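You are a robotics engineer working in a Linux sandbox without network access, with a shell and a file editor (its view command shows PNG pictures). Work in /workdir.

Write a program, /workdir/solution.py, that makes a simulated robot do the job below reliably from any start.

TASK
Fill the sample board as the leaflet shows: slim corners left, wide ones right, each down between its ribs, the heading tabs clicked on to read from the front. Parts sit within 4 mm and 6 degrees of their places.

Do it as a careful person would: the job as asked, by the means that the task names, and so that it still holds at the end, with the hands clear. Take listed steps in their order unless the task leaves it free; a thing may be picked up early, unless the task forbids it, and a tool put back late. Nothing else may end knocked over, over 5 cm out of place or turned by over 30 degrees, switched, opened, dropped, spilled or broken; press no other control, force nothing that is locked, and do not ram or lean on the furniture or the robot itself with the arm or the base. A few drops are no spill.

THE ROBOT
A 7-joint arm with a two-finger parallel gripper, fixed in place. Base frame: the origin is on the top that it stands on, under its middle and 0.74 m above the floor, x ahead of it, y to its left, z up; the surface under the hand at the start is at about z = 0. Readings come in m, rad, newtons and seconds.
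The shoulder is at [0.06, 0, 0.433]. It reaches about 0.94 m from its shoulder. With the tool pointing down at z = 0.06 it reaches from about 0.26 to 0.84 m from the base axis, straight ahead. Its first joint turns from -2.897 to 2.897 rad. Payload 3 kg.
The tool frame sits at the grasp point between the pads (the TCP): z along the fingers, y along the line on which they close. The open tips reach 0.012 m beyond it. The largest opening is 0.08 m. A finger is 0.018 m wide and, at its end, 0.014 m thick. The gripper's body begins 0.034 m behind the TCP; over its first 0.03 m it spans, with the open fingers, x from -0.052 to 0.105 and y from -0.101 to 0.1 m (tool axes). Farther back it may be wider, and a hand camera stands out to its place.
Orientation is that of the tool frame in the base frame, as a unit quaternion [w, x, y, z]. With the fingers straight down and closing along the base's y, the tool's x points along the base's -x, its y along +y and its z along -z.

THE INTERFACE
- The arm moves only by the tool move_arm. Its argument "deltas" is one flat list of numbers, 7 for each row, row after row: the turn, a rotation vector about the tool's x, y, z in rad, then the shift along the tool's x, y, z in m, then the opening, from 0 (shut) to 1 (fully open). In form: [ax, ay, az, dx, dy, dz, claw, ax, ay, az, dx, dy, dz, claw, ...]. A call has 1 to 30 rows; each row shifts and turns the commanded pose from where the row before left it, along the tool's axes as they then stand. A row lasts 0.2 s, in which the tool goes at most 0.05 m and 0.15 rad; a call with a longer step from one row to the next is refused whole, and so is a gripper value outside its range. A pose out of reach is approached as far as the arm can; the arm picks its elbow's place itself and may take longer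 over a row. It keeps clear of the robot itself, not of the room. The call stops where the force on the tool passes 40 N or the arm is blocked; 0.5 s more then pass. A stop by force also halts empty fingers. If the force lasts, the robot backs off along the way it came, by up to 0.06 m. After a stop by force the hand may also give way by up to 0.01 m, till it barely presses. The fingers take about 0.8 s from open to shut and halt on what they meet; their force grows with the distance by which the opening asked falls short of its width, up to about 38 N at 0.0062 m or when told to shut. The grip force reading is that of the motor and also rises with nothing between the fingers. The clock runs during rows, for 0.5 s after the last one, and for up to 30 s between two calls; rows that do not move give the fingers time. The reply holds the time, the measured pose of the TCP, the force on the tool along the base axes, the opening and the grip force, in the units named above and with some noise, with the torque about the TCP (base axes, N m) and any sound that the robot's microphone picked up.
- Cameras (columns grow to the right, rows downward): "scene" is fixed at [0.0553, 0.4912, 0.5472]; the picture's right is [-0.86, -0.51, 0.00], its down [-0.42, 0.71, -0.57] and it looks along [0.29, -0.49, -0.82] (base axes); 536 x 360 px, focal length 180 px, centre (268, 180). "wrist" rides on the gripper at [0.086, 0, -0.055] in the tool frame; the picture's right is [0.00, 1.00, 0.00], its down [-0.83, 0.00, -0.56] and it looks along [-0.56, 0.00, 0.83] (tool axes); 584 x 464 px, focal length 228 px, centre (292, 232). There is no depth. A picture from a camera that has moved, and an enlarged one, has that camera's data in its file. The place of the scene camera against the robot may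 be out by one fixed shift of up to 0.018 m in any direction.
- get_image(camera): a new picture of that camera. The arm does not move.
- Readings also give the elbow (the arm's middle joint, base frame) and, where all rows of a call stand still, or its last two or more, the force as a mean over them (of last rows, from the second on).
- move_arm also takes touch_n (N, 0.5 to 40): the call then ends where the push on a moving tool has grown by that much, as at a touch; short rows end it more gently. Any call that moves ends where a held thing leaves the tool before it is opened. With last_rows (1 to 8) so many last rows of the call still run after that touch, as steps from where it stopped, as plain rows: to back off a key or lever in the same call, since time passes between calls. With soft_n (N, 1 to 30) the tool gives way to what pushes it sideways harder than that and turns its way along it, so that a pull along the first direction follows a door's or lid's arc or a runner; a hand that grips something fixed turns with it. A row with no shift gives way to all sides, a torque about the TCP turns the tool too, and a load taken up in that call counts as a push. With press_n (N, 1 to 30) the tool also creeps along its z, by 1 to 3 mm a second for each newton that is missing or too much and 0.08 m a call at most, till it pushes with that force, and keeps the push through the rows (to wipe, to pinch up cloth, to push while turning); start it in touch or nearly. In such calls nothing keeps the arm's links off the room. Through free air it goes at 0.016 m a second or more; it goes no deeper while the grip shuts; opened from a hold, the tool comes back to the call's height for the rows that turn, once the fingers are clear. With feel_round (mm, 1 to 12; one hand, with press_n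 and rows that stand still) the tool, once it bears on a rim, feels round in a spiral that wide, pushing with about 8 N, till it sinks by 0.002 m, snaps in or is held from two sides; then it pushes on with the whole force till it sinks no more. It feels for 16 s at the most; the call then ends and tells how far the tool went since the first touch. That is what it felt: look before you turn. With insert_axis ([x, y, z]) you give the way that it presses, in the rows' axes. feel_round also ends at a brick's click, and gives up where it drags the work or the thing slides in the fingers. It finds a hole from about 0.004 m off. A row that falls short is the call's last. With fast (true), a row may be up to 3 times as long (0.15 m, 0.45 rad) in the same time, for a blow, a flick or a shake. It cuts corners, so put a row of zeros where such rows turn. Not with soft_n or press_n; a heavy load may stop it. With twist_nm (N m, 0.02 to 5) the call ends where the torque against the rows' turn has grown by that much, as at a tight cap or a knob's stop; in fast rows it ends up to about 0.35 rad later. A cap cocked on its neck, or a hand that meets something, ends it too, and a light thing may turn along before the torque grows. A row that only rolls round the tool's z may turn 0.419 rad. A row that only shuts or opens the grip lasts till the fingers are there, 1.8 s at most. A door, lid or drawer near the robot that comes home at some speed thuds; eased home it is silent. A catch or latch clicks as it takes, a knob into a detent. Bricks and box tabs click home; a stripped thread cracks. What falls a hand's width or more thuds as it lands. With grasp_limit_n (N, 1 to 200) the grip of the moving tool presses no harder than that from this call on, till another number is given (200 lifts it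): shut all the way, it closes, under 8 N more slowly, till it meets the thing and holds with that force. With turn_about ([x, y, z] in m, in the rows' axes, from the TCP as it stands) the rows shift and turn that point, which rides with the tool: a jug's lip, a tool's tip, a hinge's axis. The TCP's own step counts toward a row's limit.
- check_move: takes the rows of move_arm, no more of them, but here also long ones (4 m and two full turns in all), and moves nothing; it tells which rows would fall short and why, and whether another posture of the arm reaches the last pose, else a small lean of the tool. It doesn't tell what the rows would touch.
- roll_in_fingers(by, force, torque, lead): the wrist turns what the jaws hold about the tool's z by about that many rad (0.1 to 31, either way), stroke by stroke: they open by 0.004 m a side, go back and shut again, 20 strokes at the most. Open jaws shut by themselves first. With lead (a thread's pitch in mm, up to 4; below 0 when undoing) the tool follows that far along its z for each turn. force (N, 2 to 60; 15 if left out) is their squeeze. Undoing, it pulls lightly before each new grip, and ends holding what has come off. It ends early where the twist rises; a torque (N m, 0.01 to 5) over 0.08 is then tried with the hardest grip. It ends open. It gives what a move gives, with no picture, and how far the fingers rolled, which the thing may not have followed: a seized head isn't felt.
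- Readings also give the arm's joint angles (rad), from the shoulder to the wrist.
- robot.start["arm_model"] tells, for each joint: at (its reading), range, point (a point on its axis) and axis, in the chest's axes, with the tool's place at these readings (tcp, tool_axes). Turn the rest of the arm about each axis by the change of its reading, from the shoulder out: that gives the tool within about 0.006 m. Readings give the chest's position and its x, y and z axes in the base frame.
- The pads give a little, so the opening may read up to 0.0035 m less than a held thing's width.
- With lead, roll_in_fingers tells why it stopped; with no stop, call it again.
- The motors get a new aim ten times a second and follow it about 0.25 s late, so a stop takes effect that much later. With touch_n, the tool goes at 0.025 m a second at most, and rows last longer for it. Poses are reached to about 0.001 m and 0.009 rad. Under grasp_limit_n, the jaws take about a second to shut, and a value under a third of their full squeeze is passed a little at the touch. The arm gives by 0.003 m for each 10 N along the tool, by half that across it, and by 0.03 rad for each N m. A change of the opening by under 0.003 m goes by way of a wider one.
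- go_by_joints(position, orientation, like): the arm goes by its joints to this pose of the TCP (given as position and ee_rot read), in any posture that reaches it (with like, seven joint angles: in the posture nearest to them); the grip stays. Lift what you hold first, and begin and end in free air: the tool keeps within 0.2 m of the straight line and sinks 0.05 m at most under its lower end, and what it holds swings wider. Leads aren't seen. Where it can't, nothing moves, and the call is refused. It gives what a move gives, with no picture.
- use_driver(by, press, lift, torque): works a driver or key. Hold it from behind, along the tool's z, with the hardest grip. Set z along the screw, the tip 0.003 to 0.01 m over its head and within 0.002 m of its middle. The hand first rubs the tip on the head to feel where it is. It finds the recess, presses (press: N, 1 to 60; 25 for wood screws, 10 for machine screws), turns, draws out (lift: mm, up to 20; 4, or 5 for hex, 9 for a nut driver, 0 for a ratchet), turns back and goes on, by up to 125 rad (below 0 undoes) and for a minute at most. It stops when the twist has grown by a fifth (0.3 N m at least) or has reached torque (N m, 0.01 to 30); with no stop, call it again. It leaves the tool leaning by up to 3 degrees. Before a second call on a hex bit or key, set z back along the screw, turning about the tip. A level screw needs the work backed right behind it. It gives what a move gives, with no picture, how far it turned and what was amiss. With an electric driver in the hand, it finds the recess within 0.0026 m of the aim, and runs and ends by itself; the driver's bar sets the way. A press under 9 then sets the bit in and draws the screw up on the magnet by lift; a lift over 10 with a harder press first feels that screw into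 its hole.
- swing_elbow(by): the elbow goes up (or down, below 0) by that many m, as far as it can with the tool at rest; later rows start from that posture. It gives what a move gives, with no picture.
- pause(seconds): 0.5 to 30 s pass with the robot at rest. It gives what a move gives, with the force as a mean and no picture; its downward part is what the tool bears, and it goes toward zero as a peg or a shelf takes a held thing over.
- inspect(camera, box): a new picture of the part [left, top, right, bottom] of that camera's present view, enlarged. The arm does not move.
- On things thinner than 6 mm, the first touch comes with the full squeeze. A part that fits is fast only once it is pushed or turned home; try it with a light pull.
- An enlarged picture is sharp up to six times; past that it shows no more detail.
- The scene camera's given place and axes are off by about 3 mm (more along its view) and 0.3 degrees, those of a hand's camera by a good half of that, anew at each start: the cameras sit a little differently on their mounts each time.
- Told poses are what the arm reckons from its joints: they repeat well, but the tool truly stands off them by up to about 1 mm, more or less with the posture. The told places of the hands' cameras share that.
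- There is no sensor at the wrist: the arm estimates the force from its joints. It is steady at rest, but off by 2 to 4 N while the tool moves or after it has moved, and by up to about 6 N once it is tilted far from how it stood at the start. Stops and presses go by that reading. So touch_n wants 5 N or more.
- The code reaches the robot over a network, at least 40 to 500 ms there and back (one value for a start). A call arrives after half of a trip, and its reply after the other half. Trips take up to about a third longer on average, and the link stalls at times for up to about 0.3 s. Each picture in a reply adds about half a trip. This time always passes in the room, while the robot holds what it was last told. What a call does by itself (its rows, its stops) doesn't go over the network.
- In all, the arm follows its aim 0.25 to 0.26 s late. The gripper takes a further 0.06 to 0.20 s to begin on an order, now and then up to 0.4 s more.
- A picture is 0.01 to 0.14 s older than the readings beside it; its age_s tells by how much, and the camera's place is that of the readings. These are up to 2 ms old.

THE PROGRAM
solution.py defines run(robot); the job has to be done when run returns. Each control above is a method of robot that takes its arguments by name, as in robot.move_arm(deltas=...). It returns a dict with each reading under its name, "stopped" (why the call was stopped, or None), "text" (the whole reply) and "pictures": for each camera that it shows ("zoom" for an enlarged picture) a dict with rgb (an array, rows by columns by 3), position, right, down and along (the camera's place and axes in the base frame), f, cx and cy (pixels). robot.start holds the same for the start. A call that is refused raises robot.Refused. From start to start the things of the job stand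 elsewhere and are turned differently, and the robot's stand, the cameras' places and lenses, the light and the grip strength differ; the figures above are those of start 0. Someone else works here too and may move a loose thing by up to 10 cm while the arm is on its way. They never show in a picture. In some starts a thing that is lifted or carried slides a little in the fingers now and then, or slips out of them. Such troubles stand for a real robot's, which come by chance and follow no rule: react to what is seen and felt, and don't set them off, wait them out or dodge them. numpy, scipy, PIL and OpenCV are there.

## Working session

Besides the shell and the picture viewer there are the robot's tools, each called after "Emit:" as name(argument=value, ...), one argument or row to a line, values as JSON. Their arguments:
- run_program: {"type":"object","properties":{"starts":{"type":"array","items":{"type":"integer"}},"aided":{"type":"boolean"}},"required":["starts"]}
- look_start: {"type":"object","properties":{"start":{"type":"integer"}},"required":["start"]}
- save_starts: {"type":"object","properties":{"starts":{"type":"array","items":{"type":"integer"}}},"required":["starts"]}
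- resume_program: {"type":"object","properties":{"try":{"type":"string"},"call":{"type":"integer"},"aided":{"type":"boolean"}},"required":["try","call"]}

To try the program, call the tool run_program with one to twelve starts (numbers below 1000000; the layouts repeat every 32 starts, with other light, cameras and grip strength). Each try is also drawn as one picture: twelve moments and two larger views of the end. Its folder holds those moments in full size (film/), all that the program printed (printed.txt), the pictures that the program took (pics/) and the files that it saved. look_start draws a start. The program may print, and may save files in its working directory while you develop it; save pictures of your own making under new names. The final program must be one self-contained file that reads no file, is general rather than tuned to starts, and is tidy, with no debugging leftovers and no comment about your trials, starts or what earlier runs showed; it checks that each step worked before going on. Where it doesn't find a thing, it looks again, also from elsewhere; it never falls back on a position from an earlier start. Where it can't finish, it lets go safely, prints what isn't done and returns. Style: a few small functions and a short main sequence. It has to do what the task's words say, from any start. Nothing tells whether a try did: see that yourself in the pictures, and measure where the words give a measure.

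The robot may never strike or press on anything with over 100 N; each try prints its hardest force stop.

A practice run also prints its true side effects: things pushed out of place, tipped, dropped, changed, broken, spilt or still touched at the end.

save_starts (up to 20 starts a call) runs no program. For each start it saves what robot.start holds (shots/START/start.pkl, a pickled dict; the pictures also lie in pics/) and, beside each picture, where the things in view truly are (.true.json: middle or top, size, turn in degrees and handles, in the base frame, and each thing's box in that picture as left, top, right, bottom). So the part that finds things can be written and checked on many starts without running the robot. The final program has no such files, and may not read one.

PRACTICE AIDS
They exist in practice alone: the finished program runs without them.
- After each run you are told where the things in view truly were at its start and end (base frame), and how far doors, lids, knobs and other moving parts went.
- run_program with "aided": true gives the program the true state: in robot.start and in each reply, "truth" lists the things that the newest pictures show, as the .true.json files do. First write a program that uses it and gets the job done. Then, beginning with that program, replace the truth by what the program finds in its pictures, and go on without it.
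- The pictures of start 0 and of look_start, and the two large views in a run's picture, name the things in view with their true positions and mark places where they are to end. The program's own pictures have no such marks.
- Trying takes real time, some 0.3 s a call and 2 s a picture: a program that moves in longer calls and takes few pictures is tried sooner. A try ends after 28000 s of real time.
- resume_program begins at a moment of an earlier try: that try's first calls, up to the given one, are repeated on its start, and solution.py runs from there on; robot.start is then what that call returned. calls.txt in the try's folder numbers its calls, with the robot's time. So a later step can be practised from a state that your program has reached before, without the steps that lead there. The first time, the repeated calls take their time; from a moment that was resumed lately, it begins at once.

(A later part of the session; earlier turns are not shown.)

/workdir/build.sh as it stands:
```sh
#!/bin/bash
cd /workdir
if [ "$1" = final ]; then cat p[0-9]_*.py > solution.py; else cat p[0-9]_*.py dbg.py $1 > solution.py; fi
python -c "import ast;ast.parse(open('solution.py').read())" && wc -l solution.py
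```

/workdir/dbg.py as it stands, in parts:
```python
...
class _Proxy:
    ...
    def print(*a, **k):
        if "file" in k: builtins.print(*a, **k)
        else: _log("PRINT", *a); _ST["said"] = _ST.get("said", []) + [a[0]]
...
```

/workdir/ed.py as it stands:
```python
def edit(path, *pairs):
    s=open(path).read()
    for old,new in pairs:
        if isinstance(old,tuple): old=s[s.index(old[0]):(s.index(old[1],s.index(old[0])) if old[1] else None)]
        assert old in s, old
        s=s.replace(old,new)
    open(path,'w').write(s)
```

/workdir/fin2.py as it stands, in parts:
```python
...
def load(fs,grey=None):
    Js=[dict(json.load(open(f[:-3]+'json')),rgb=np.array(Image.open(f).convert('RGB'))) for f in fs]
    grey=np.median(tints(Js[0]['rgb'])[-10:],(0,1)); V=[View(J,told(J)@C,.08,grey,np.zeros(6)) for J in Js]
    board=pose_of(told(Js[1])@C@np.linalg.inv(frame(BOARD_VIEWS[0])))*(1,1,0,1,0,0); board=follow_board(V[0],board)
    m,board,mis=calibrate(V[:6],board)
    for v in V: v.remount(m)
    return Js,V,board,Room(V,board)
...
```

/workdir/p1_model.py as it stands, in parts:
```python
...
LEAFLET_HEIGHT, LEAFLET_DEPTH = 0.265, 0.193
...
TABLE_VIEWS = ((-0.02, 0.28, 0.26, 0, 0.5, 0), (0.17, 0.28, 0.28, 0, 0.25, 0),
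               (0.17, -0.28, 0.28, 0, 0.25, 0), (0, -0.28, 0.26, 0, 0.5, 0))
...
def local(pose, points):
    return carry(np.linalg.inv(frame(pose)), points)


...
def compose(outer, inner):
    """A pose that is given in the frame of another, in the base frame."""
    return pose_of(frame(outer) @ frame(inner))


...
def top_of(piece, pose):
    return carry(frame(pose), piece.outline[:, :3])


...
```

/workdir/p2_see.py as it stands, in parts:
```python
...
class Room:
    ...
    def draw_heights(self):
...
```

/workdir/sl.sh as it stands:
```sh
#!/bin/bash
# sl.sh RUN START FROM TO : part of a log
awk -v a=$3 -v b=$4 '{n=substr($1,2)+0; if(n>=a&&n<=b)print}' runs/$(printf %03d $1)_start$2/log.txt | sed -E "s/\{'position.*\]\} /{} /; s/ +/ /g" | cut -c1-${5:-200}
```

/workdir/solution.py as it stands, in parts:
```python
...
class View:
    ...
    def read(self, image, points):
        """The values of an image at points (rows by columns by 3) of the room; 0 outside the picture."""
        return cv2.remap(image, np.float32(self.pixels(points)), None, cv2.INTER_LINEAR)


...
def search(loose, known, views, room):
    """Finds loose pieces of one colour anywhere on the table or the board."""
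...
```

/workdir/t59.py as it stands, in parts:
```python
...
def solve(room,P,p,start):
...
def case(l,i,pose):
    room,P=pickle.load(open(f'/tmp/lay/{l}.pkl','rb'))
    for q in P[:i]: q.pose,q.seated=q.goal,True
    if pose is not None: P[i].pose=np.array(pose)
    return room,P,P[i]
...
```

```bash
cd /workdir && ./sl.sh 36 52 425 470 200 | sed 's/stopped in row/row/; s/the force on the tool changed by as much as was asked/TOUCH/'; ./sl.sh 39 84 452 466 200; cat runs/036_start52/printed.txt
```

```text
[425] move_arm 2 {'touch_n': 8} [628.1, 411.5, 18.0] w80.0 F [-2.0, -1.0, 3.0] q4 0.96 side 62 t577 
[426] move_arm 1 [628.1, 411.7, 18.1] w67.4 F [-1.0, -1.0, 3.0] q4 0.96 side 62 t578 
[427] move_arm 3 [627.1, 411.8, 60.0] w67.4 F [-0.0, -1.0, 1.0] q4 1.06 side 63 t580 
[428] go_by_joints 0 [568.4, 411.7, 65.8] w67.4 F [0.0, -0.0, 0.0] q4 1.36 side 66 t582 
[429] go_by_joints 0 [510.7, 411.9, 70.4] w67.4 F [1.0, -1.0, 1.0] q4 1.57 side 74 t583 
[430] go_by_joints 0 [451.2, 411.9, 75.9] w67.4 F [1.0, -1.0, 1.0] q4 1.73 side 70 t584 
[431] go_by_joints 0 [450.7, 261.0, 75.2] w67.4 F [0.0, -0.0, 1.0] q4 1.89 side 26 t586 
[432] go_by_joints 0 [450.4, 140.1, 75.9] w67.4 F [-0.0, 1.0, 1.0] q4 2.09 side -22 t588 
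[433] go_by_joints 0 [468.9, 139.3, 60.5] w67.4 F [-0.0, -0.0, 2.0] q4 2.01 side -21 t588 
[434] held medium tab pic 60 score 1.00 moved (2.3 0.0 0.0 0.0°) err None true-goal None
[435] move_arm 1 {'touch_n': 8} [469.9, 138.9, 42.0] w67.4 F [-0.0, 1.0, 1.0] q4 1.98 side -22 t591 
[436] move_arm 8 {'touch_n': 8} [469.8, 138.5, 39.5] w67.4 F [1.0, 0.0, 1.0] q4 1.98 side -21 t593 row 6: TOUCH the wrist leant on something,
[436] ALERT the wrist leant on something, up to 6 N
[437] move_arm 4 {'press_n': 10} [470.2, 139.0, 39.4] w67.4 F [0.0, -1.0, 10.0] q4 1.98 side -21 t594 the wrist leant on something, up to 6 N
[437] ALERT the wrist leant on something, up to 6 N
[438] move_arm 4 {'press_n': 10} [471.5, 139.0, 39.6] w67.4 F [-4.0, -0.0, 10.0] q4 1.97 side -21 t596 the wrist leant on something, up to 5 N
[438] ALERT the wrist leant on something, up to 5 N
[439] move_arm 4 {'press_n': 10} [471.5, 139.2, 39.6] w67.4 F [-1.0, -3.0, 10.0] q4 1.97 side -21 t597 the wrist leant on something, up to 5 N
[439] ALERT the wrist leant on something, up to 5 N
[440] move_arm 4 {'press_n': 10} [470.7, 139.9, 39.4] w67.4 F [1.0, -2.0, 9.0] q4 1.97 side -21 t599 
[441] move_arm 4 {'press_n': 10} [469.8, 139.3, 39.5] w67.4 F [1.0, 2.0, 10.0] q4 1.98 side -21 t600 
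[442] move_arm 4 {'press_n': 10} [469.7, 138.9, 39.5] w67.4 F [-2.0, 3.0, 10.0] q4 1.98 side -21 t601 
[443] move_arm 4 {'press_n': 10} [470.2, 137.9, 39.4] w67.4 F [-4.0, 3.0, 12.0] q4 1.97 side -21 t603 
[444] move_arm 4 {'press_n': 10} [472.7, 138.3, 39.3] w67.4 F [-3.0, -0.0, 11.0] q4 1.96 side -20 t604 the wrist leant on something, up to 5 N
[444] ALERT the wrist leant on something, up to 5 N
[445] move_arm 4 {'press_n': 10} [472.8, 139.0, 39.3] w67.4 F [-1.0, -1.0, 9.0] q4 1.96 side -21 t606 
[446] move_arm 4 {'press_n': 10} [472.3, 140.4, 39.3] w67.4 F [1.0, -2.0, 9.0] q4 1.97 side -21 t607 
[447] move_arm 4 {'press_n': 10} [471.5, 141.2, 39.7] w67.4 F [2.0, -2.0, 9.0] q4 1.97 side -22 t608 
[448] move_arm 4 {'press_n': 10} [470.7, 141.5, 39.4] w67.4 F [3.0, -1.0, 11.0] q4 1.98 side -22 t610 
[449] move_arm 4 {'press_n': 10} [469.1, 140.9, 39.5] w67.4 F [3.0, 1.0, 9.0] q4 1.98 side -22 t611 
[450] move_arm 4 {'press_n': 10} [468.5, 140.3, 39.6] w67.4 F [2.0, 3.0, 11.0] q4 1.98 side -22 t613 
[451] move_arm 4 {'press_n': 10} [466.9, 139.1, 32.3] w67.4 F [-1.0, 5.0, 4.0] q4 1.98 side -22 t614 heard: snap
[451] SEAT medium tab True (-2.3 0.1 0.3 -0.2°) True
[452] move_arm 1 [466.8, 139.1, 32.3] w76.6 F [-1.0, 0.0, 2.0] q4 1.98 side -22 t616 
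[453] move_arm 2 [465.8, 137.1, 59.8] w76.6 F [0.0, 0.0, -3.0] q4 2.03 side -20 t617 
[454] refit medium tab pic 61 score 0.96 moved (-0.3 0.0 0.0 0.0°) err None true-goal None
[454] CHOOSE wide tab up at (620.1 -169.5 0.0 14.8°) grasp (0.0 0.0 15.0 90.0°) w 0.068 to goal
[455] go_by_joints 0 [450.6, 137.3, 76.1] w76.6 F [-0.0, 0.0, -0.0] q4 2.10 side -27 t618 
[456] move_arm 1 [450.6, 137.1, 76.0] w79.6 F [-1.0, 0.0, -1.0] q4 2.10 side -27 t620 
[457] go_by_joints 0 [451.2, 58.9, 76.3] w79.6 F [-1.0, 2.0, 0.0] q4 2.31 side 17 t621 
[458] go_by_joints 0 [450.5, -13.9, 76.5] w79.6 F [0.0, 1.0, 0.0] q4 2.50 side 43 t622 
[459] go_by_joints 0 [450.6, -88.8, 76.0] w79.6 F [0.0, 0.0, 0.0] q4 2.62 side 71 t624 
[460] go_by_joints 0 [450.4, -169.5, 76.5] w79.6 F [1.0, 1.0, 0.0] q4 2.55 side -4 t626 
[461] go_by_joints 0 [507.0, -169.5, 70.1] w79.6 F [-2.0, 0.0, 0.0] q4 2.37 side -4 t628 
[462] go_by_joints 0 [563.9, -169.0, 63.4] w79.6 F [-2.0, -1.0, 0.0] q4 2.19 side -6 t629 
[463] go_by_joints 0 [620.5, -169.4, 56.9] w79.6 F [-1.0, -0.0, -0.0] q4 1.98 side -2 t630 
[464] refit wide tab pic 62 score 0.98 moved (-1.0 2.5 0.0 -0.6°) err None true-goal None
[465] move_arm 2 {'touch_n': 8} [618.4, -167.1, 15.0] w79.6 F [-0.0, -0.0, 2.0] q4 1.93 side -2 t632 
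[466] move_arm 1 [618.4, -167.1, 15.2] w67.4 F [-0.0, -0.0, 2.0] q4 1.93 side -2 t634 
[467] move_arm 3 [619.7, -166.9, 57.1] w67.4 F [-0.0, -0.0, -2.0] q4 1.98 side -4 t635 
[468] go_by_joints 0 [562.9, -166.8, 63.8] w67.4 F [1.0, -2.0, -0.0] q4 2.19 side -5 t636 
[469] go_by_joints 0 [506.6, -166.7, 69.4] w67.4 F [1.0, -1.0, 0.0] q4 2.38 side -7 t638 
[470] go_by_joints 0 [450.7, -166.8, 76.5] w67.4 F [2.0, -1.0, 1.0] q4 2.54 side -7 t639 
[452] move_arm 1 [626.1, 411.4, 18.4] w67.5 F [2.0, -1.0, -0.0] q4 0.98 side 64 t598 
[453] move_arm 3 [625.9, 411.9, 59.0] w67.5 F [0.0, 0.0, -1.0] q4 1.08 side 67 t599 
[454] go_by_joints 0 [566.1, 411.4, 65.2] w67.5 F [2.0, 0.0, -0.0] q4 1.38 side 72 t600 
[455] go_by_joints 0 [506.5, 411.2, 70.4] w67.5 F [2.0, -0.0, -2.0] q4 1.58 side 75 t602 
[456] go_by_joints 0 [446.9, 410.5, 76.5] w67.5 F [1.0, 0.0, -1.0] q4 1.75 side 71 t603 
[457] go_by_joints 0 [447.5, 259.8, 75.8] w67.5 F [1.0, 1.0, -1.0] q4 1.91 side 27 t604 
[458] go_by_joints 0 [448.9, 138.6, 76.5] w67.5 F [2.0, 3.0, -1.0] q4 2.10 side -22 t606 
[459] go_by_joints 0 [467.4, 138.4, 59.5] w67.5 F [1.0, 3.0, -1.0] q4 2.01 side -21 t607 
[460] held medium tab pic 62 score 0.99 moved (-0.2 0.0 0.0 0.0°) err None true-goal None
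[461] move_arm 1 {'touch_n': 8} [467.1, 138.7, 43.5] w67.5 F [2.0, 2.0, 0.0] q4 2.00 side -21 t608 
[462] move_arm 9 {'touch_n': 8} [467.4, 139.6, 32.3] w67.5 F [2.0, 2.0, -2.0] q4 1.98 side -22 t611 stopped in row 9: the force on the tool changed by as much as was asked the wrist leant on something
[462] ALERT the wrist leant on something, up to 8 N heard: snap
[462] SEAT medium tab True (0.1 1.2 0.3 -0.3°) True
[463] move_arm 1 [467.6, 138.4, 33.1] w76.5 F [2.0, 1.0, -0.0] q4 1.98 side -22 t612 
[464] move_arm 2 [468.0, 138.5, 61.0] w76.5 F [2.0, 2.0, -1.0] q4 2.02 side -21 t613 
[465] refit medium tab pic 63 score 0.93 moved (0.3 0.0 0.0 0.0°) err None true-goal None
[465] CHOOSE wide tab up at (618.9 -170.4 0.0 15.4°) grasp (0.0 0.0 15.0 90.0°) w 0.068 to goal
[466] go_by_joints 0 [448.5, 138.5, 75.9] w76.5 F [3.0, 3.0, -1.0] q4 2.10 side -23 t614 
1 prints; last: The board is filled.
```

```bash
cd /workdir && grep -h "CHOOSE medium tab\|CHOOSE slim tab\|CHOOSE wide tab\|CAL" runs/036_start52/log.txt runs/039_start84/log.txt | cut -c1-160; sed -n '/^class Room/,/^def /p' p2_see.py; cat fin2.py | head -40
```

```text
[26] CAL [ 2.3 -0.9 -1.5 -3.3 -2.8 -0.5] (325.1 136.2 0.0 1.1°) 0.07
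[393] CHOOSE slim tab up at (531.4 -254.2 0.0 -95.9°) grasp (0.0 0.0 15.0 90.0°) w 0.068 to goal
[415] CHOOSE medium tab up at (630.5 406.6 0.0 23.5°) grasp (0.0 3.9 18.0 90.0° 40° 0°) w 0.068 to goal
[454] CHOOSE wide tab up at (620.1 -169.5 0.0 14.8°) grasp (0.0 0.0 15.0 90.0°) w 0.068 to goal
[522] CAL [ 2.1 -1.  -1.5 -3.9 -1.9 -2.8] (325.1 135.2 0.0 0.9°) 0.084
[26] CAL [-0.5  0.6  0.5 -2.1 -3.   3.4] (323.3 135.5 0.0 1.2°) 0.089
[416] CHOOSE slim tab up at (529.5 -253.3 0.0 -96.2°) grasp (0.0 0.0 15.0 90.0°) w 0.068 to goal
[441] CHOOSE medium tab up at (628.6 407.0 0.0 24.1°) grasp (0.0 3.9 18.0 90.0° 40° 0°) w 0.068 to goal
[465] CHOOSE wide tab up at (618.9 -170.4 0.0 15.4°) grasp (0.0 0.0 15.0 90.0°) w 0.068 to goal
[518] CAL [-0.9  0.4  0.5 -2.2 -1.6  4.2] (323.5 135.3 0.0 1.0°) 0.112
class Room:
    """The table between its walls and the leaflet on it, as a map of heights."""
    CELL, HALF = 0.001, 0.9

    def __init__(self, views, board):
        self.board = board
        grid = floor_grid(board, 0.8, 0.004)
        wood = np.max([view.read(view.paint("table") * view.clear, grid) for view in views], 0) > 0.6
        wood |= (np.abs(local(board, grid)[..., :2]) < FELT_HALF + 2 * RIM).all(-1)
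        wood = largest_patch(wood, 3)
        table = grid[wood]
        self.axes = min((at(yaw=board[3] + turn) for turn in np.arange(-0.3, 0.3, 0.005)),
                        key=lambda axes: np.ptp(local(axes, table)[:, 1]))
        x, y, _ = local(self.axes, table).T
        self.front, self.back, self.right, self.left = x.min(), x.max(), y.min(), y.max()
        x, y, _ = np.moveaxis(local(self.axes, grid), -1, 0)
        behind = (local(board, grid)[..., 0] > 0) & (x < self.back) & (y > self.right) & (y < self.left)
        leaflet = largest_patch(behind & ~wood, 9)
        self.foot, self.sides = x[leaflet].min(), (y[leaflet].min(), y[leaflet].max())
        self.wedge = carry(frame(self.axes), np.array([(self.foot + u, v, z) for v in self.sides for u, z in (
            (0, 0), (LEAFLET_DEPTH, 0), (LEAFLET_DEPTH, LEAFLET_HEIGHT))]))
        self.bare = self.draw_heights()

    def coordinates(self, pose):
        """The x and the y of each cell of the map in the frame of a level pose."""
        line = np.linspace(-self.HALF, self.HALF, round(2 * self.HALF / self.CELL) + 1, dtype=np.float32)
        x, y, cos, sin = np.float32([*pose[:2], np.cos(pose[3]), np.sin(pose[3])])
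        u, v = line[:, None] - x, line - y
        return cos * u + sin * v, cos * v - sin * u

    def draw_heights(self):
        (x, y), gap = self.coordinates(self.axes), 0.007
        heights = np.clip((x + gap - float(self.foot)) / LEAFLET_DEPTH * LEAFLET_HEIGHT, 0, LEAFLET_HEIGHT + gap)
        heights *= (y > self.sides[0] - gap) & (y < self.sides[1] + gap)
        heights[(x > self.back - gap) | (y < self.right + gap) | (y > self.left - gap)] = 2
        (x, y), half = self.coordinates(self.board), FELT_HALF + RIM + 0.005
        heights[(np.abs(x) < half[0]) & (np.abs(y) < half[1])] = FELT_Z
        return heights

    def heights_with(self, pieces, without=None):
        """The map with the known pieces drawn into it; one that is left out leaves bare table, if it lay on that."""
        heights = self.bare.copy()
        for piece in sorted((p for p in pieces if p.pose is not None), key=lambda p: (p.pose[2], p is without)):
            if piece is not without or piece.pose[2] == 0:
                corners = top_of(piece, piece.pose)
                cells, top = self.cells(corners)[:, ::-1].copy(), (corners[:, 2].max() + 0.002) * (piece is not without)
                cv2.fillPoly(heights, [cells], top)
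                cv2.polylines(heights, [cells], True, top, 4)
        return heights

    def blank(self, view):
        """Leaves the floor, the walls, the leaflet and the robot's plate out of a view."""
        points = view.on_plane(np.argwhere(np.ones_like(view.clear))[:, ::-1], 0)
        on_table = (self.under(points) < 0.02) & (local(self.axes, points)[:, 0] > self.front + 0.02)
        view.clear *= on_table.reshape(view.clear.shape)
        view.hide(self.wedge)
        view.hide(lattice(PLATE, 1))

    def cells(self, points):
        last = len(self.bare) - 1
        return np.int32(np.clip((points[..., :2] + self.HALF) / self.CELL + 0.5, 0, last))

    def under(self, points, heights=None):
        cells = self.cells(points)
        return (self.bare if heights is None else heights)[cells[..., 0], cells[..., 1]]


def sample_outline(piece):
from off import *
import json
from PIL import Image
# fin2.py RUN STARTS : from the saved pictures alone: leaflet movement, the tabs' offsets, the board from above
L=Rec(33,85).looks[1]; told=lambda J: np.r_[np.transpose([J[k] for k in ('right','down','along','position')]),[[0,0,0,1]]]
C=np.linalg.inv(told(L['picture']))@L['hand']; run=int(sys.argv[1]); ims=[]
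def load(fs,grey=None):
    Js=[dict(json.load(open(f[:-3]+'json')),rgb=np.array(Image.open(f).convert('RGB'))) for f in fs]
    grey=np.median(tints(Js[0]['rgb'])[-10:],(0,1)); V=[View(J,told(J)@C,.08,grey,np.zeros(6)) for J in Js]
    board=pose_of(told(Js[1])@C@np.linalg.inv(frame(BOARD_VIEWS[0])))*(1,1,0,1,0,0); board=follow_board(V[0],board)
    m,board,mis=calibrate(V[:6],board)
    for v in V: v.remount(m)
    return Js,V,board,Room(V,board)
for s in sys.argv[2:]:
    d=f'runs/{run:03d}_start{s}'; fs=[f for f in sorted(glob.glob(d+'/pics/*wrist.png'),key=lambda f:int(f.split('/')[-1].split('_')[0])) if not f.endswith('000_wrist.png')]
    _,_,b0,r0=load(fs[:10]); Js,V,b,r=load(fs[-10:]); o=[]
    foot=lambda r: carry(frame(r.axes),np.array([[r.foot,y,0] for y in r.sides]))
    for p in list_pieces()[15:]:
        g=compose(b,p.slot); q,sc=fit(p,[(v,v.paint(p.colour)) for v in V],g,FLAT); o.append('%.1fmm/%.1f°'%(np.linalg.norm((q-g)[:2])*1e3,np.degrees(q[3]-g[3])))
    print(s,'leaflet %.0f mm, board %.0f mm, tabs'%(np.abs(foot(r)-foot(r0)).max()*1e3,np.linalg.norm((b-b0)[:2])*1e3),*o,'|',' '.join(open(d+'/printed.txt').read().replace('Trying again: ','').split('\n'))[:330],flush=True)
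    im=np.ascontiguousarray(V[1].read(Js[1]['rgb'],floor_grid(compose(b,at(z=.027)),.175,.00125)[::-1,::-1])); cv2.putText(im,s,(2,276),0,.5,(255,255,0),1); ims.append(im)
mont(ims,5,'v/a.png')
```

```bash
cd /workdir && cat t61.py; ls /tmp/lay | wc -l; nproc
```

```text
from t59 import *
cases=[json.loads(l) for f in sys.argv[1:] for l in open(f) if 'true' not in l]
for l,i,pose,*_ in cases:
    room,P,p=case(l,i,pose); ok,log=solve(room,P,p,compose(room.board,TABLE_VIEWS[3]))
    if not ok:
        x,y,_=local(room.axes,top_of(p,np.array(pose))).T
        print(json.dumps([l,i,pose,ok,log]),'#back %.0f left %.0f right %.0f leaf %.0f'%tuple(1e3*np.array([room.back-x.max(),room.left-y.max(),y.min()-room.right,max(y.min()-room.sides[1],room.sides[0]-y.max(),room.foot-x.max())])),flush=True)
32
2
```

```bash
cd /workdir && cat t59.py
```

```text
from off import *
import os,json
# t59.py PART N [near]: a piece is moved up to 10 cm; is there a plan to the end?
def is_possible(room,P,p,pose):
    pts=carry(frame(pose),rim_points(p)); x,y,_=local(room.axes,pts).T
    if x.max()>room.back-.003 or y.max()>room.left-.003 or y.min()<room.right+.003 or x.min()<room.front+.02: return False
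    if ((x>room.foot-.003)&(y>room.sides[0]-.003)&(y<room.sides[1]+.003)).any(): return False
    if (np.abs(local(room.board,pts)[:,:2])<FELT_HALF+RIM+.003).all(1).any(): return False
    if ((pts[:,0]<.06)&(pts[:,1]>-.133)&(pts[:,1]<.22)).any(): return False
    return all(np.linalg.norm(pts[:,None]-carry(frame(q.pose),rim_points(q)),axis=-1).min()>.008 and np.linalg.norm(pts.mean(0)-carry(frame(q.pose),rim_points(q)).mean(0))>.02 for q in P if q is not p)
def solve(room,P,p,start):
    log=[]
    for k in range(6):
        kind,plan=next_move(room,P,p,start)
        log.append(kind)
        if kind is None: return False,log
        if kind=='slide': return True,log
        if kind=='lift':
            g,T=plan; start=hover(compose(T,g.laid),T); p.pose=T
            if T is p.goal: return True,log
        else: p.pose=p.pose+plan[1]-plan[0]; p.pose[2]=0; p.pose[4:]=0; start=compose(room.board,TABLE_VIEWS[3])
    return False,log
def next_move(room,P,p,start):
    for k,s in enumerate([start]+[compose(room.board,BOARD_VIEWS[k]) for k in (0,1)]):
        pl=Planner(room,P,p,s,[])
        for kind in ('slide','lift','drag'):
            if plan:=getattr(pl,kind)():
                return kind,plan
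    return None,None
def middle(p,pose): return carry(frame(pose),rim_points(p)).mean(0)
def case(l,i,pose):
    room,P=pickle.load(open(f'/tmp/lay/{l}.pkl','rb'))
    for q in P[:i]: q.pose,q.seated=q.goal,True
    if pose is not None: P[i].pose=np.array(pose)
    return room,P,P[i]
if __name__=='__main__':
    rng=np.random.default_rng(int(sys.argv[1])); L=sorted(int(f[:-4]) for f in os.listdir('/tmp/lay'))
    for n in range(int(sys.argv[2])):
        l,i=int(rng.choice(L)),int(rng.integers(18)); room,P,p=case(l,i,None)
        for _ in range(200):
            a=rng.uniform(0,7); pose=p.pose+at(yaw=rng.uniform(-.4,.4)); pose[:2]+=(middle(p,p.pose)-middle(p,pose))[:2]+rng.uniform(.05,.1)*np.array([np.cos(a),np.sin(a)])
            if is_possible(room,P,p,pose): break
        else: continue
        p.pose=pose; t0=time.time(); ok,log=solve(room,P,p,compose(room.board,TABLE_VIEWS[3]))
        print(json.dumps([l,i,pose.round(4).tolist(),ok,log,round(time.time()-t0,1)]),flush=True)
```

```bash
cd /workdir && python3 - <<'EOF'
from ed import edit
edit('p2_see.py',
("""        heights = np.clip((x + gap - float(self.foot)) / LEAFLET_DEPTH * LEAFLET_HEIGHT, 0, LEAFLET_HEIGHT + gap)
""","""        slope = LEAFLET_HEIGHT / (LEAFLET_DEPTH - 0.025)  # a wider berth high up, where the bulky wrist passes
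        heights = np.clip((x + gap - float(self.foot)) * slope, 0, LEAFLET_HEIGHT + 2 * gap)
"""))
EOF
./build.sh; head -5 off.py; cat > t73.py <<'EOF'
from t59 import *
for l in range(int(sys.argv[1]),32,2):
    room,P0=pickle.load(open(f'/tmp/lay/{l}.pkl','rb')); new=room.draw_heights(); out=[]
    for i in range(18):
        r=[]
        for k in (0,1):
            room,P,p=case(l,i,None)
            if k: room.bare=new
            r.append(solve(room,P,p,compose(room.board,TABLE_VIEWS[3])))
        if r[0]!=r[1] or not r[1][0]: out.append((i,r))
    print(l,out,flush=True)
EOF
(timeout 560 python3 t73.py 0 > /tmp/a0 &  timeout 560 python3 t73.py 1 > /tmp/a1; wait); cat /tmp/a0 /tmp/a1
```

```text
1398 solution.py
import pickle,glob,numpy as np,cv2,time,sys
from mont import mont
for f in sorted(glob.glob('p[0-9]_*.py')): exec(compile(open(f).read(),f,'exec'))
np.set_printoptions(suppress=True,linewidth=200)
def mm(p): return None if p is None else "(%.0f %.0f %.0f %.0f° %.0f° %.0f°)"%(*(p[:3]*1e3),*np.degrees(wrap(p[3:])))
0 []
2 []
4 []
6 []
8 [(10, [(True, ['lift']), (True, ['lift', 'lift'])])]
10 [(11, [(True, ['lift']), (True, ['lift', 'lift'])])]
12 []
14 []
16 []
18 [(10, [(True, ['lift']), (True, ['lift', 'lift'])])]
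20 [(10, [(True, ['lift', 'slide']), (True, ['lift', 'lift', 'slide'])]), (16, [(True, ['lift']), (True, ['lift', 'lift'])])]
22 []
24 []
26 []
28 [(17, [(True, ['lift']), (True, ['lift', 'lift'])])]
30 []
1 []
3 []
5 []
7 []
9 []
11 []
13 [(11, [(True, ['lift']), (True, ['lift', 'lift'])])]
15 []
17 []
19 []
21 []
23 []
25 []
27 []
29 []
31 []
```

```bash
cd /workdir && cat > t74.py <<'EOF'
from t59 import *
for l in range(32):
    room,P=pickle.load(open(f'/tmp/lay/{l}.pkl','rb')); room.bare=room.draw_heights(); pickle.dump((room,P),open(f'/tmp/lay/{l}.pkl','wb'))
EOF
python3 t74.py; (timeout 520 python3 t59.py 901 300 > /tmp/m0 & timeout 520 python3 t59.py 902 300 > /tmp/m1; wait); cat /tmp/m0 /tmp/m1 | wc -l; timeout 50 python3 t61.py /tmp/m0 /tmp/m1 | cut -c1-200; grep -c false /tmp/m0 /tmp/m1
```

```text
593
[27, 4, [0.156, -0.0327, 0.0, 2.1977, 0.0, 0.0], false, [null]] #back 542 left 775 right 155 leaf 348
/tmp/m0:11
/tmp/m1:3
```

```bash
cd /workdir && cat > t75.py <<'EOF'
from t59 import *
cases=[json.loads(l) for f in sys.argv[1:] for l in open(f) if 'true' not in l]
for l,i,pose,ok,log,t in cases:
    room,P,p=case(l,i,pose)
    x,y,_=local(room.axes,top_of(p,np.array(pose))).T
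    print(l,p.name,np.round(pose[:4],3),log,t,'#back %.0f left %.0f right %.0f leaf %.0f'%tuple(1e3*np.array([room.back-x.max(),room.left-y.max(),y.min()-room.right,max(y.min()-room.sides[1],room.sides[0]-y.max(),room.foot-x.max())])),flush=True)
EOF
python3 t75.py /tmp/m0 /tmp/m1
```

```text
27 slim black corner [ 0.156 -0.033  0.     2.198] [None] 39.4 #back 542 left 775 right 155 leaf 348
21 medium tab [ 0.641  0.669  0.    -1.206] [None] 47.2 #back 83 left 88 right 864 leaf 112
30 slim black corner [ 0.156 -0.016  0.     2.003] [None] 36.9 #back 594 left 702 right 233 leaf 399
23 slim tab [ 0.681 -0.036  0.    -0.874] ['drag', None] 3.6 #back 37 left 751 right 207 leaf 28
23 slim tab [ 0.65  -0.038  0.    -1.004] [None] 2.5 #back 71 left 751 right 204 leaf 28
13 slim tab [ 0.704 -0.09   0.    -1.576] [None] 27.8 #back 33 left 802 right 151 leaf 58
31 slim tab [ 0.717 -0.215  0.    -1.446] [None] 14.5 #back 12 left 724 right 226 leaf 4
13 slim tab [ 0.718 -0.06   0.    -1.026] [None] 23.1 #back 3 left 772 right 181 leaf 28
23 medium tab [ 0.724  0.564  0.    -1.569] [None] 32.6 #back 13 left 149 right 806 leaf 86
21 medium tab [ 0.676  0.672  0.    -1.249] [None] 38.9 #back 50 left 85 right 866 leaf 114
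7 medium tab [ 0.645  0.594  0.    -1.503] [None] 21.5 #back 87 left 218 right 733 leaf 14
2 medium tab [ 0.718  0.598  0.    -1.79 ] [None] 31.8 #back 12 left 163 right 789 leaf 68
18 wide tab [ 0.718 -0.13   0.    -1.977] [None] 18.8 #back 6 left 739 right 212 leaf 18
31 medium tab [ 0.707  0.296  0.    -2.305] [None] 19.5 #back 5 left 215 right 741 leaf 20
```

```bash
cd /workdir && ./build.sh final && awk 'length>120{print FILENAME": "FNR}' solution.py; python3 - <<'EOF'
import ast,re
s=open('solution.py').read(); t=ast.parse(s)
names=set()
for n in ast.walk(t):
    if isinstance(n,(ast.FunctionDef,ast.ClassDef)): names.add(n.name)
    if isinstance(n,ast.Name) and isinstance(n.ctx,ast.Store): names.add(n.id)
    if isinstance(n,ast.alias): names.add(n.asname or n.name)
    if isinstance(n,ast.arg): names.add(n.arg)
    if isinstance(n,ast.Attribute) and isinstance(n.ctx,ast.Store): names.add(n.attr)
print([n for n in names if len(re.findall(r'\b'+re.escape(n)+r'\b',s))<2])
print(sorted(((n.end_lineno-n.lineno+1,n.name) for n in ast.walk(t) if isinstance(n,ast.FunctionDef)),reverse=True)[:8])
print([l for l in s.split('\n') if re.search(r'open\(|truth|pickle|debug|TODO',l) and 'in_the_open' not in l])
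EOF
sed -n '61,$p' p1_model.py
```

```text
1318 solution.py
['run']
[(24, 'list_grasps'), (21, 'solve_arm'), (19, 'pick'), (19, 'likeness'), (18, 'settle'), (18, '__init__'), (17, 'likely_poses'), (17, 'calibrate')]
[]
    text: str = ""
    goal: np.ndarray = None
    pose: np.ndarray = None
    lie: str = "up"      # or "over", or "standing": then the pose is the middle of the lower leg, x along it
    pushes: int = 0      # since it was last lifted
    seated: bool = False


def slab(half_x, half_y, height):
    return np.array([(u * half_x, v * half_y, height, 1) for u, v in ((-1, -1), (1, -1), (1, 1), (-1, 1))])


def list_pieces():
    """The pieces in the leaflet's order; a column is filled from the front, which leaves room for the fingers."""
    corners, tabs = [], []
    block = slab(TAB_LENGTH / 2, TAB_WIDTH / 2, TAB_HEIGHT)
    for size, w, y, tab_colour in COLUMNS:
        vee = np.array([(0, 0, 0.0166, 1), (LEG, 0, 0.015, 0), (LEG, w, 0.015, 1),
                        (w, w, 0.015, 1), (w, LEG, 0.015, 0), (0, LEG, 0.0166, 1)])
        for colour, x in ROWS:
            corners.append(Piece(f"{size} {colour} corner", colour, w, vee, at(x, y, FELT_Z, 0.75 * np.pi)))
        pegs = at(PEG_ROW, y, FELT_Z, -np.pi / 2)
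        tabs.append(Piece(f"{size} tab", tab_colour, TAB_WIDTH, block, pegs, size.upper()))
    return corners + tabs


# ---------------------------------------------------------------- geometry

def at(x=0.0, y=0.0, z=0.0, yaw=0.0, pitch=0.0, roll=0.0):
    return np.array([x, y, z, yaw, pitch, roll], float)


def frame(pose):
    """The 4 x 4 matrix of a pose, or of each of many."""
    pose = np.asarray(pose, float)
    matrix = np.zeros(pose.shape[:-1] + (4, 4))
    matrix[..., :3, :3] = Rotation.from_euler("ZYX", pose[..., 3:]).as_matrix()
    matrix[..., :3, 3], matrix[..., 3, 3] = pose[..., :3], 1
    return matrix


def carry(matrix, points):
    return points @ np.swapaxes(matrix[..., :3, :3], -1, -2) + matrix[..., None, :3, 3]


def local(pose, points):
    return carry(np.linalg.inv(frame(pose)), points)


def pose_of(matrix):
    return np.r_[matrix[:3, 3], Rotation.from_matrix(matrix[:3, :3]).as_euler("ZYX")]


def compose(outer, inner):
    """A pose that is given in the frame of another, in the base frame."""
    return pose_of(frame(outer) @ frame(inner))


def wrap(angle):
    return (angle + np.pi) % (2 * np.pi) - np.pi


def dot(a, b):
    return (a * b).sum(-1, keepdims=True)


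def angle(a, b, axis):
    """The turn about an axis from one direction to another."""
    return np.arctan2(dot(np.cross(a, b), axis), dot(a, b))


def bearing(point):
    return np.arctan2(point[1] - SHOULDER[1], point[0] - SHOULDER[0])


def up(pose, height):
    return pose + at(z=height)


def top_of(piece, pose):
    return carry(frame(pose), piece.outline[:, :3])


def rim_points(piece):
    """Points along the lower and the upper edge of a piece."""
    ring = np.linspace(piece.outline[:, :2], np.roll(piece.outline[:, :2], -1, 0), 9).reshape(-1, 2)
    return np.r_[np.c_[ring, np.full(len(ring), 0.002)], np.c_[ring, np.full(len(ring), THICKNESS)]]


def apart(piece, pose, other):
    """How far a piece moves sideways, at the most, from one pose to another."""
    return np.linalg.norm((top_of(piece, pose) - top_of(piece, other))[:, :2], axis=1).max()


def lattice(box, step):
    """Points that fill a box, which is given by its range along each axis."""
    axes = [np.linspace(low, high, int(np.ceil((high - low) / step)) + 1) for low, high in box]
    return np.stack(np.meshgrid(*axes, indexing="ij"), -1).reshape(-1, len(box))


def fingers(opening):
    """Boxes round the tips and the shanks of both fingers."""
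    gap = opening / 2
    return [box for s in (1, -1) for box in (
        ((-0.009, 0.009), sorted((s * gap, s * (gap + 0.014))), (-0.012, 0.007)),
        ((-0.011, 0.011), sorted((s * (gap + 0.003), s * (gap + 0.028))), (0.012, 0.04)))]
```

```bash
cd /workdir && sed '/^class Room/,/^def sample_outline/{/^def sample_outline/!d}' p2_see.py
```

```text
# ---------------------------------------------------------------- seeing

FLAT, FREE = at(0.001, 0.001, 0, 0.02), at(0.001, 0.001, 0.001, 0.02, 0.025, 0.025)  # the steps of a fit


def tints(rgb):
    log = np.log(cv2.GaussianBlur(np.float32(rgb), (0, 0), 0.7) + 6)
    return np.dstack([log[..., 0] - log[..., 1], log[..., 2] - log[..., 1], log.mean(-1)])


def shade_gaps(tint, brightness_weight):
    """For each colour, how unlike it each pixel is."""
    weight = np.float32([1, 1, brightness_weight])
    gaps = []
    for start, end in np.float32(list(SHADES.values())) * weight:
        offset, line = tint * weight - start, end - start
        share = np.clip(offset @ line / (line @ line + 1e-9), 0, 1)
        gaps.append(np.square(offset - share[..., None] * line).sum(-1))
    return np.array(gaps)


def fill_patches(mask, trim):
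    """A mask with its holes and bites filled in, and without specks and lines less than trim pixels across."""
    cv2.drawContours(mask, cv2.findContours(mask, cv2.RETR_EXTERNAL, cv2.CHAIN_APPROX_SIMPLE)[0], -1, 1, cv2.FILLED)
    mask = cv2.morphologyEx(mask, cv2.MORPH_OPEN, cv2.getStructuringElement(cv2.MORPH_ELLIPSE, (trim, trim)))
    for patch in cv2.findContours(mask, cv2.RETR_EXTERNAL, cv2.CHAIN_APPROX_SIMPLE)[0]:
        if cv2.contourArea(patch) > 0.35 * cv2.contourArea(cv2.convexHull(patch)):
            cv2.fillConvexPoly(mask, cv2.convexHull(patch), 1)
    return mask


class View:
    """A picture of the hand camera, sorted into colours, with what the hand hides left out."""

    def __init__(self, picture, hand, opening, grey, mount):
        self.told = np.eye(4)
        self.told[:3] = np.transpose([picture[key] for key in ("right", "down", "along", "position")])
        self.focal, self.centre = picture["f"], np.array([picture["cx"], picture["cy"]]) - 0.5
        self.remount(mount)
        self.tint = tints(picture["rgb"]) - grey
        self.clear = np.ones(self.tint.shape[:2], np.float32)
        for box in fingers(opening) + [((-0.022, 0.022), (-0.104, 0.104), (0.036, 0.06))]:
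            self.hide(carry(hand, lattice(box, 1)))
        ground = self.clear * (shade_gaps(self.tint, 0).argmin(0) < 2)
        light, weight = (cv2.GaussianBlur(image, (0, 0), 20) for image in (ground * self.tint[..., 2], ground))
        self.tint[..., 2] -= light / (weight + 1e-6)
        gaps = shade_gaps(self.tint, 0.2)
        self.label, self.label_but_tabs = np.uint8(gaps.argmin(0)), np.uint8(gaps[:-len(TAB_COLOURS)].argmin(0))

    def remount(self, mount):
        """Corrects the camera's told place by a shift and a turn in its own axes."""
        error = np.eye(4)
        error[:3, :3], error[:3, 3] = Rotation.from_rotvec(mount[3:]).as_matrix(), mount[:3]
        self.camera = self.told @ error
        self.eye = self.camera[:3, 3]

    def pixels(self, points):
        seen = (points - self.eye) @ self.camera[:3, :3]
        return self.centre + self.focal * seen[..., :2] / np.maximum(seen[..., 2:], 0.01)

    def on_plane(self, pixels, z):
        rays = np.c_[(pixels - self.centre) / self.focal, np.ones(len(pixels))] @ self.camera[:3, :3].T
        return self.eye + rays * (z - self.eye[2]) / rays[:, 2:]

    def hide(self, points):
        hull = cv2.convexHull(np.int32(self.pixels(points).round()))
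        cv2.fillConvexPoly(self.clear, hull, 0)
        cv2.polylines(self.clear, [hull], True, 0, 5)

    def without(self, corners):
        """The same view with these corners left out."""
        view = copy(self)
        view.clear = self.clear.copy()
        for corner in corners:
            leg = lattice(((0, LEG), (0, corner.width), (0, THICKNESS)), 1)
            view.hide(carry(frame(corner.pose), leg))
            view.hide(carry(frame(corner.pose), leg[:, [1, 0, 2]]))
        return view

    def paint(self, colour, *lookalikes):
        label = self.label if colour in TAB_COLOURS else self.label_but_tabs
        mask = np.uint8(np.isin(label, [list(SHADES).index(name) for name in (colour, *lookalikes)]))
        if colour in ("black", "blue", "green"):  # the wood's tint bleeds a pixel deep into these
            mask = cv2.dilate(mask, cv2.getStructuringElement(cv2.MORPH_CROSS, (3, 3)))
        if colour in TAB_COLOURS:
            mask = fill_patches(mask, int(0.003 * self.focal / self.eye[2]) * 2 + 1)
        return cv2.GaussianBlur(np.float32(mask), (0, 0), 0.8)

    def steepness(self, points):
        """How well points are seen, from 1 (from straight above) down to 0 (from the side)."""
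        squares = np.square(self.eye - points)
        return 1 / (1 + 16 * (squares[..., :2].sum(-1) / squares[..., 2]) ** 2)

    def read(self, image, points):
        """The values of an image at points (rows by columns by 3) of the room; 0 outside the picture."""
        return cv2.remap(image, np.float32(self.pixels(points)), None, cv2.INTER_LINEAR)


def floor_grid(pose, half, step):
    """A square of level points round a pose, in rows along its x and columns along its y."""
    points = carry(frame(pose), lattice(((-half, half), (-half, half), (0, 0)), step))
    side = round(len(points) ** 0.5)
    return points.reshape(side, side, 3)


def largest_patch(mask, trim):
    """The largest connected part of a mask that is at least trim cells across."""
    mask = cv2.morphologyEx(np.uint8(mask), cv2.MORPH_OPEN, np.ones((trim, trim), np.uint8))
    count, labels, stats, _ = cv2.connectedComponentsWithStats(mask)
    return labels == (1 + stats[1:, cv2.CC_STAT_AREA].argmax() if count > 1 else -1)


def spot_board(view):
    """The rough pose of the board, or None unless all its felt is in view."""
    grid = floor_grid(at(*view.eye[:2], FELT_Z), 0.6, 0.003)
    felt = grid[largest_patch(view.read(view.paint("felt") * view.clear, grid) > 0.5, 5)]
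    if len(felt) < 4:
        return None
    centre, size, degrees = cv2.minAreaRect(np.float32(felt[:, :2]))
    if np.abs(np.sort(size) - 2 * FELT_HALF).max() > 0.02:
        return None
    yaw = np.radians(degrees) + (size[0] > size[1]) * np.pi / 2
    return at(*centre, yaw=wrap(yaw + np.pi * (np.cos(yaw - bearing(centre)) < 0)))


def follow_board(view, board):
    """The rough pose of a board that was seen before and now holds pieces: where most felt and least wood is."""
    votes, found = (view.paint("felt") - view.paint("table")) * view.clear, []
    for turn in np.arange(-0.3, 0.3, 0.015):
        grid = floor_grid(board + at(z=FELT_Z, yaw=turn), 0.3, 0.002)
        sums = cv2.boxFilter(view.read(votes, grid), -1, np.int32(2 * FELT_HALF[::-1] / 0.002) | 1)
        sums[np.linalg.norm(grid[..., :2] - board[:2], axis=-1) > 0.12] = -1
        found.append((sums.max(), at(*grid.reshape(-1, 3)[sums.argmax(), :2], yaw=board[3] + turn)))
    return max(found, key=lambda pair: pair[0])[1]


def felt_border(view):
    """The places in the picture, finer than a pixel, where felt or grey turns into wood."""
    warmth = view.tint[..., 0] - view.tint[..., 1] - 0.17
    clear = cv2.erode(view.clear, np.ones((21, 21)))
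    found = []
    for du, dv in ((1, 0), (0, 1)):
        here, there = warmth[:-1, :-1], np.roll(warmth, (-dv, -du), (0, 1))[:-1, :-1]
        v, u = np.nonzero((here * there < 0) & (clear[:-1, :-1] > 0))
        share = here[v, u] / (here[v, u] - there[v, u])
        found.append(np.c_[u + share * du, v + share * dv])
    return np.concatenate(found)


def calibrate(views, board):
    """Fits the camera's mount and the board's pose to the felt's border. Also gives the misfit, in pixels."""
    def misfit(x, view, pixels):
        view.remount(x[:6])
        points = view.on_plane(pixels, FELT_Z)
        outside = (np.abs(local(at(x[6], x[7], yaw=x[8]), points)[:, :2]) - FELT_HALF).max(1)
        return outside * view.focal / np.linalg.norm(points - view.eye, axis=1) - 100 * x[9]

    def misfits(x, edges):
        return np.concatenate([misfit(x, view, pixels) for view, pixels in edges] + [x[:6] / 0.01])

    x = np.r_[np.zeros(6), board[[0, 1, 3]], 0]
    borders = [(view, felt_border(view)) for view in views]
    for reach in (12, 4, 1.5):
        edges = [(view, pixels[np.abs(misfit(x, view, pixels)) < reach]) for view, pixels in borders]
        x = least_squares(misfits, x, args=(edges,), loss="cauchy", f_scale=reach / 5, x_scale=0.001).x
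    return x[:6], at(x[6], x[7], yaw=x[8]), np.median(np.abs(misfits(x, edges)))


def sample_outline(piece):
    """Points along the upper edge of a piece, the outward normals there, and whether the flank below is painted."""
    start = piece.outline[:, :2]
    sides = np.roll(start, -1, 0) - start
    lengths = np.linalg.norm(sides, axis=1)
    counts = np.int32(np.ceil(lengths / 0.009))
    side = np.repeat(np.arange(len(counts)), counts)
    share = np.concatenate([(np.arange(count) + 0.5) / count for count in counts])
    points = np.c_[start[side] + share[:, None] * sides[side], piece.outline[side, 2]]
    return points, np.c_[sides[side, 1], -sides[side, 0], 0 * side] / lengths[side, None], piece.outline[side, 3]


def likeness(piece, matrices, sights, reach):
    """For each placing of a piece, from 0 to 1: how well its paint fills its outline and ends there."""
    points, normals, painted = sample_outline(piece)
    tops, normals = carry(matrices, points), normals @ np.swapaxes(matrices[:, :3, :3], 1, 2)
    total, weight, best_seen = 0, 1e-9, 0
    for view, paint in sights:
        slant = (view.eye - tops) / (view.eye - tops)[..., 2:]
        facing = (slant * normals).sum(-1)
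        flank = (facing > 0) * painted
        edges = tops - (flank * points[:, 2])[..., None] * matrices[:, None, :3, 2]
        seen = view.read(view.clear, edges - reach * normals) * view.read(view.clear, edges + reach * normals)
        # A flank that is seen at a grazing angle mirrors the ground, so its foot is a poor witness.
        trust = seen * np.where(flank * (facing < 0.5), 0.3, 1) * view.steepness(tops)
        contrast = sum(view.read(paint, edges - k * reach * normals) - view.read(paint, edges + k * reach * normals)
                       for k in (0.5, 1)) / 2
        filled = (seen * view.read(paint, tops - 0.006 * normals)).sum(1) / (seen.sum(1) + 1e-9)
        total, weight = total + (trust * contrast).sum(1) * filled, weight + trust.sum(1)
        best_seen = np.maximum(best_seen, seen.mean(1))
    return total / weight * np.minimum(best_seen / 0.6, 1)


def fit(piece, sights, start, steps, place=frame):
    """Climbs from a start to the pose whose placing best explains the pictures; gives it with its likeness."""
    moves = np.array([move for move in product(*[(0, -step, step) if step else (0,) for step in steps])
                      if np.count_nonzero(move) <= 3])
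    for scale in (4, 4, 2, 2, 2, 1, 1, 1, 0.5, 0.5, 0.25, 0.25):
        trials = start + scale * moves
        start = trials[likeness(piece, place(trials), sights, max(0.0015 * scale, 0.002)).argmax()]
    return start, likeness(piece, place(start[None]), sights, 0.003)[0]


def prop_up(piece, sights, level):
    """A piece's level pose, unless it fits clearly better as propped up."""
    free, score = fit(piece, sights, level, FREE)
    raised = np.abs(top_of(piece, free) - top_of(piece, level))[:, 2].max() > 0.006
    return free if raised and score > likeness(piece, frame([level]), sights, 0.003)[0] + 0.08 else level


def draw_word(text):
    """A tab's lettering, in pixels of 0.5 mm."""
    word = cv2.putText(np.zeros((120, 800), np.uint8), text, (20, 100), cv2.FONT_HERSHEY_SIMPLEX, 3, 255, 12)
    x, y, w, h = cv2.boundingRect(word)
    size = [round(length / 0.0005) for length in LETTERING[text]]
    word = cv2.resize(np.float32(word[y:y + h, x:x + w]), size, interpolation=cv2.INTER_AREA)
    return cv2.GaussianBlur(word, (0, 0), 1.2)


def read_tab(tab, pose, views):
    """Turns a tab's pose the way its lettering runs; also tells how well that could be read."""
    face = floor_grid(compose(pose, at(z=TAB_HEIGHT, yaw=-np.pi / 2)), 0.03, 0.0005)[41:-41]
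    word, match = draw_word(tab.text), np.zeros(2)
    for view in views:
        patch = view.read(view.tint, face)[..., 2]
        match += view.read(view.clear, face).mean() * np.array([cv2.matchTemplate(
            np.float32(turned), word, cv2.TM_CCOEFF_NORMED).max() for turned in (patch, patch[::-1, ::-1])])
    return compose(pose, at(yaw=np.pi * match.argmax())), match.max()


def shows_moulding(corner, view):
    """Whether a dark line runs along one of a corner's legs; its back has none."""
    face = floor_grid(compose(corner.pose, at(LEG / 2, LEG / 2, 0.016)), LEG / 2, 0.0005)
    light, width = view.read(view.tint, face)[..., 2], round(corner.width / 0.0005)
    across = np.median(np.array([light, light.T])[:, width:-8, 3:width - 2], 1)
    banks = np.minimum(np.maximum.accumulate(across, 1), np.maximum.accumulate(across[:, ::-1], 1)[:, ::-1])
    return (banks - across).max() > 0.05


def shows_face(piece, view):
    """Whether a piece lies face up. The pose of a tab that does is turned the way it reads."""
    if not piece.text:
        return shows_moulding(piece, view)
    turned, match = read_tab(piece, piece.pose, [view])
    if match > 0.45:
        piece.pose = turned
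    return match > 0.45


def likely_poses(piece, sights, room, heights):
    """Rough poses, best first and each in another spot, at which a piece of this colour may lie."""
    grid = floor_grid(room.board, 0.7, 0.005)
    grid[..., 2] = room.under(grid, heights)
    votes = sum(view.steepness(grid) * view.read((paint - 0.4) * view.clear, grid + (0, 0, 0.015))
                for view, paint in sights)
    seeds = grid[(votes > 0.01) & (room.under(grid) < 0.02)]
    poses = np.array([at(*seed, yaw) for seed in seeds for yaw in np.arange(0, 2 * np.pi, 0.2)]).reshape(-1, 6)
    if len(poses):
        middle = piece.outline[::len(piece.outline) // 2, :3].mean(0) * (1, 1, 0)
        poses[:, :3] = carry(frame(poses), -middle[None])[:, 0]
        batches = np.array_split(poses, len(poses) // 2000 + 1)
        scores = np.concatenate([likeness(piece, frame(batch), sights, 0.007) for batch in batches])
        while scores.max() > 0.15:
            best = poses[scores.argmax()]
            scores[np.linalg.norm(poses[:, :2] - best[:2], axis=1) < 0.03] = 0
            yield best


def is_seen_home(piece, pieces, views):
    """Whether a piece is seen in its place, rather than none or one of another width."""
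    sights = [(view, view.paint(piece.colour)) for view in views]
    fits = {other: fit(other, sights, piece.goal, FLAT) for other in pieces if other.colour == piece.colour}
    (pose, score), best = fits[piece], max(score for _, score in fits.values())
    return score > max(0.3, best - 0.12) and apart(piece, pose, piece.goal) < 0.004


def shows_board(view, room, pieces):
    """Whether felt and wood are seen where they belong, which they aren't if the board has been moved."""
    room.blank(view)
    for piece in pieces:
        if piece.pose is not None:
            view.hide(carry(frame(piece.pose), rim_points(piece)))
    grid = floor_grid(up(room.board, FELT_Z), 0.25, 0.003)
    outside = (np.abs(local(room.board, grid)[..., :2]) - FELT_HALF).max(-1)
    wood, felt = (view.read(view.paint(colour) * view.clear, grid) > 0.6 for colour in ("table", "felt"))
    return largest_patch(wood & (outside < -0.003) | felt & (outside > RIM + 0.003), 3).sum() < 60


def weigh_spot(loose, rough, sights, rest):
    """How each piece would lie at a rough pose, and how likely it is there; a tilt does not decide between widths."""
    near = [sight for sight in sights if sight[0].read(sight[0].clear, top_of(loose[0], rough)[None]).any()]
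    level = [fit(piece, near, rough, up(FLAT, 0.001 * (rough[2] > 0)))[0] for piece in loose]
    poses = [prop_up(piece, near, pose) for piece, pose in zip(loose, level)]
    as_level, as_propped = np.transpose([likeness(piece, frame(both), rest, 0.003)
                                         for piece, *both in zip(loose, level, poses)])
    return poses, as_level + as_propped.max() - as_level.max()


def search(loose, known, views, room):
    """Finds loose pieces of one colour anywhere on the table or the board."""
    colour = loose[0].colour
    sights = [(view, view.paint(colour)) for view in views]
    rest = [(view.without([piece for piece in known if piece.colour == colour]), paint) for view, paint in sights]
    roughs = likely_poses(loose[len(loose) // 2], rest, room, room.heights_with(known))
    spots = [weigh_spot(loose, rough, sights, rest) for rough in islice(roughs, len(loose) + 2)]
    if spots:
        poses, scores = map(np.array, zip(*spots))
        for spot, number in zip(*linear_sum_assignment(-scores)):
            piece, pose = loose[number], poses[spot, number]
            if scores[spot, number] > 0.35:
                piece.pose = read_tab(piece, pose, views)[0] if piece.text else pose


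def search_standing(corner, known, views, room):
    """Finds a corner that stands on its side, by its lower leg."""
    leg = replace(corner, outline=slab((LEG - corner.width) / 2, THICKNESS / 2, corner.width))
    search([leg], known, views, room)
    if leg.pose is not None:
        corner.pose, corner.lie = leg.pose * (1, 1, 1, 1, 0, 0), "standing"


def find_pieces(pieces, views, room):
    """Finds the loose pieces; the pose of one that isn't seen is None. One with nothing under it lies flat."""
    seated, loose = [piece for piece in pieces if piece.seated], [piece for piece in pieces if not piece.seated]
    for piece in pieces:
        piece.pose, piece.lie = piece.goal if piece.seated else None, "up"
    for colour in dict.fromkeys(piece.colour for piece in loose):
        search([piece for piece in loose if piece.colour == colour], seated, views, room)
    for piece in loose:
        if piece.pose is not None and piece.pose[2] != 0:
            props = room.under(carry(frame(piece.pose), rim_points(piece)), room.heights_with(pieces, piece))
            if not ((props > 0.01) & (props < 0.06)).any():
                sights = [(view, view.paint(piece.colour)) for view in views]
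                piece.pose, _ = fit(piece, sights, piece.pose * (1, 1, 0, 1, 0, 0), FLAT)
        elif piece.pose is None and not piece.text:
            search_standing(piece, [other for other in pieces if other.pose is not None], views, room)


def refit(piece, view, start, spread, steps, place=frame):
    """Fits a piece in one view, beginning anywhere within spread of start."""
    sights = [(view, view.paint(piece.colour, *LOOKALIKES.get(piece.colour, ())))]
    scale = np.where(steps, steps, 1)
    trials = start + scale * lattice([(-r, r) for r in spread / scale], 5)
    return fit(piece, sights, trials[likeness(piece, place(trials), sights, 0.006).argmax()], steps, place)
```

```bash
cd /workdir && ./build.sh final && cp solution.py old/final_2.py && md5sum solution.py
```

```text
1318 solution.py
0b3e276184a295b968937a54ffa08201  solution.py
```

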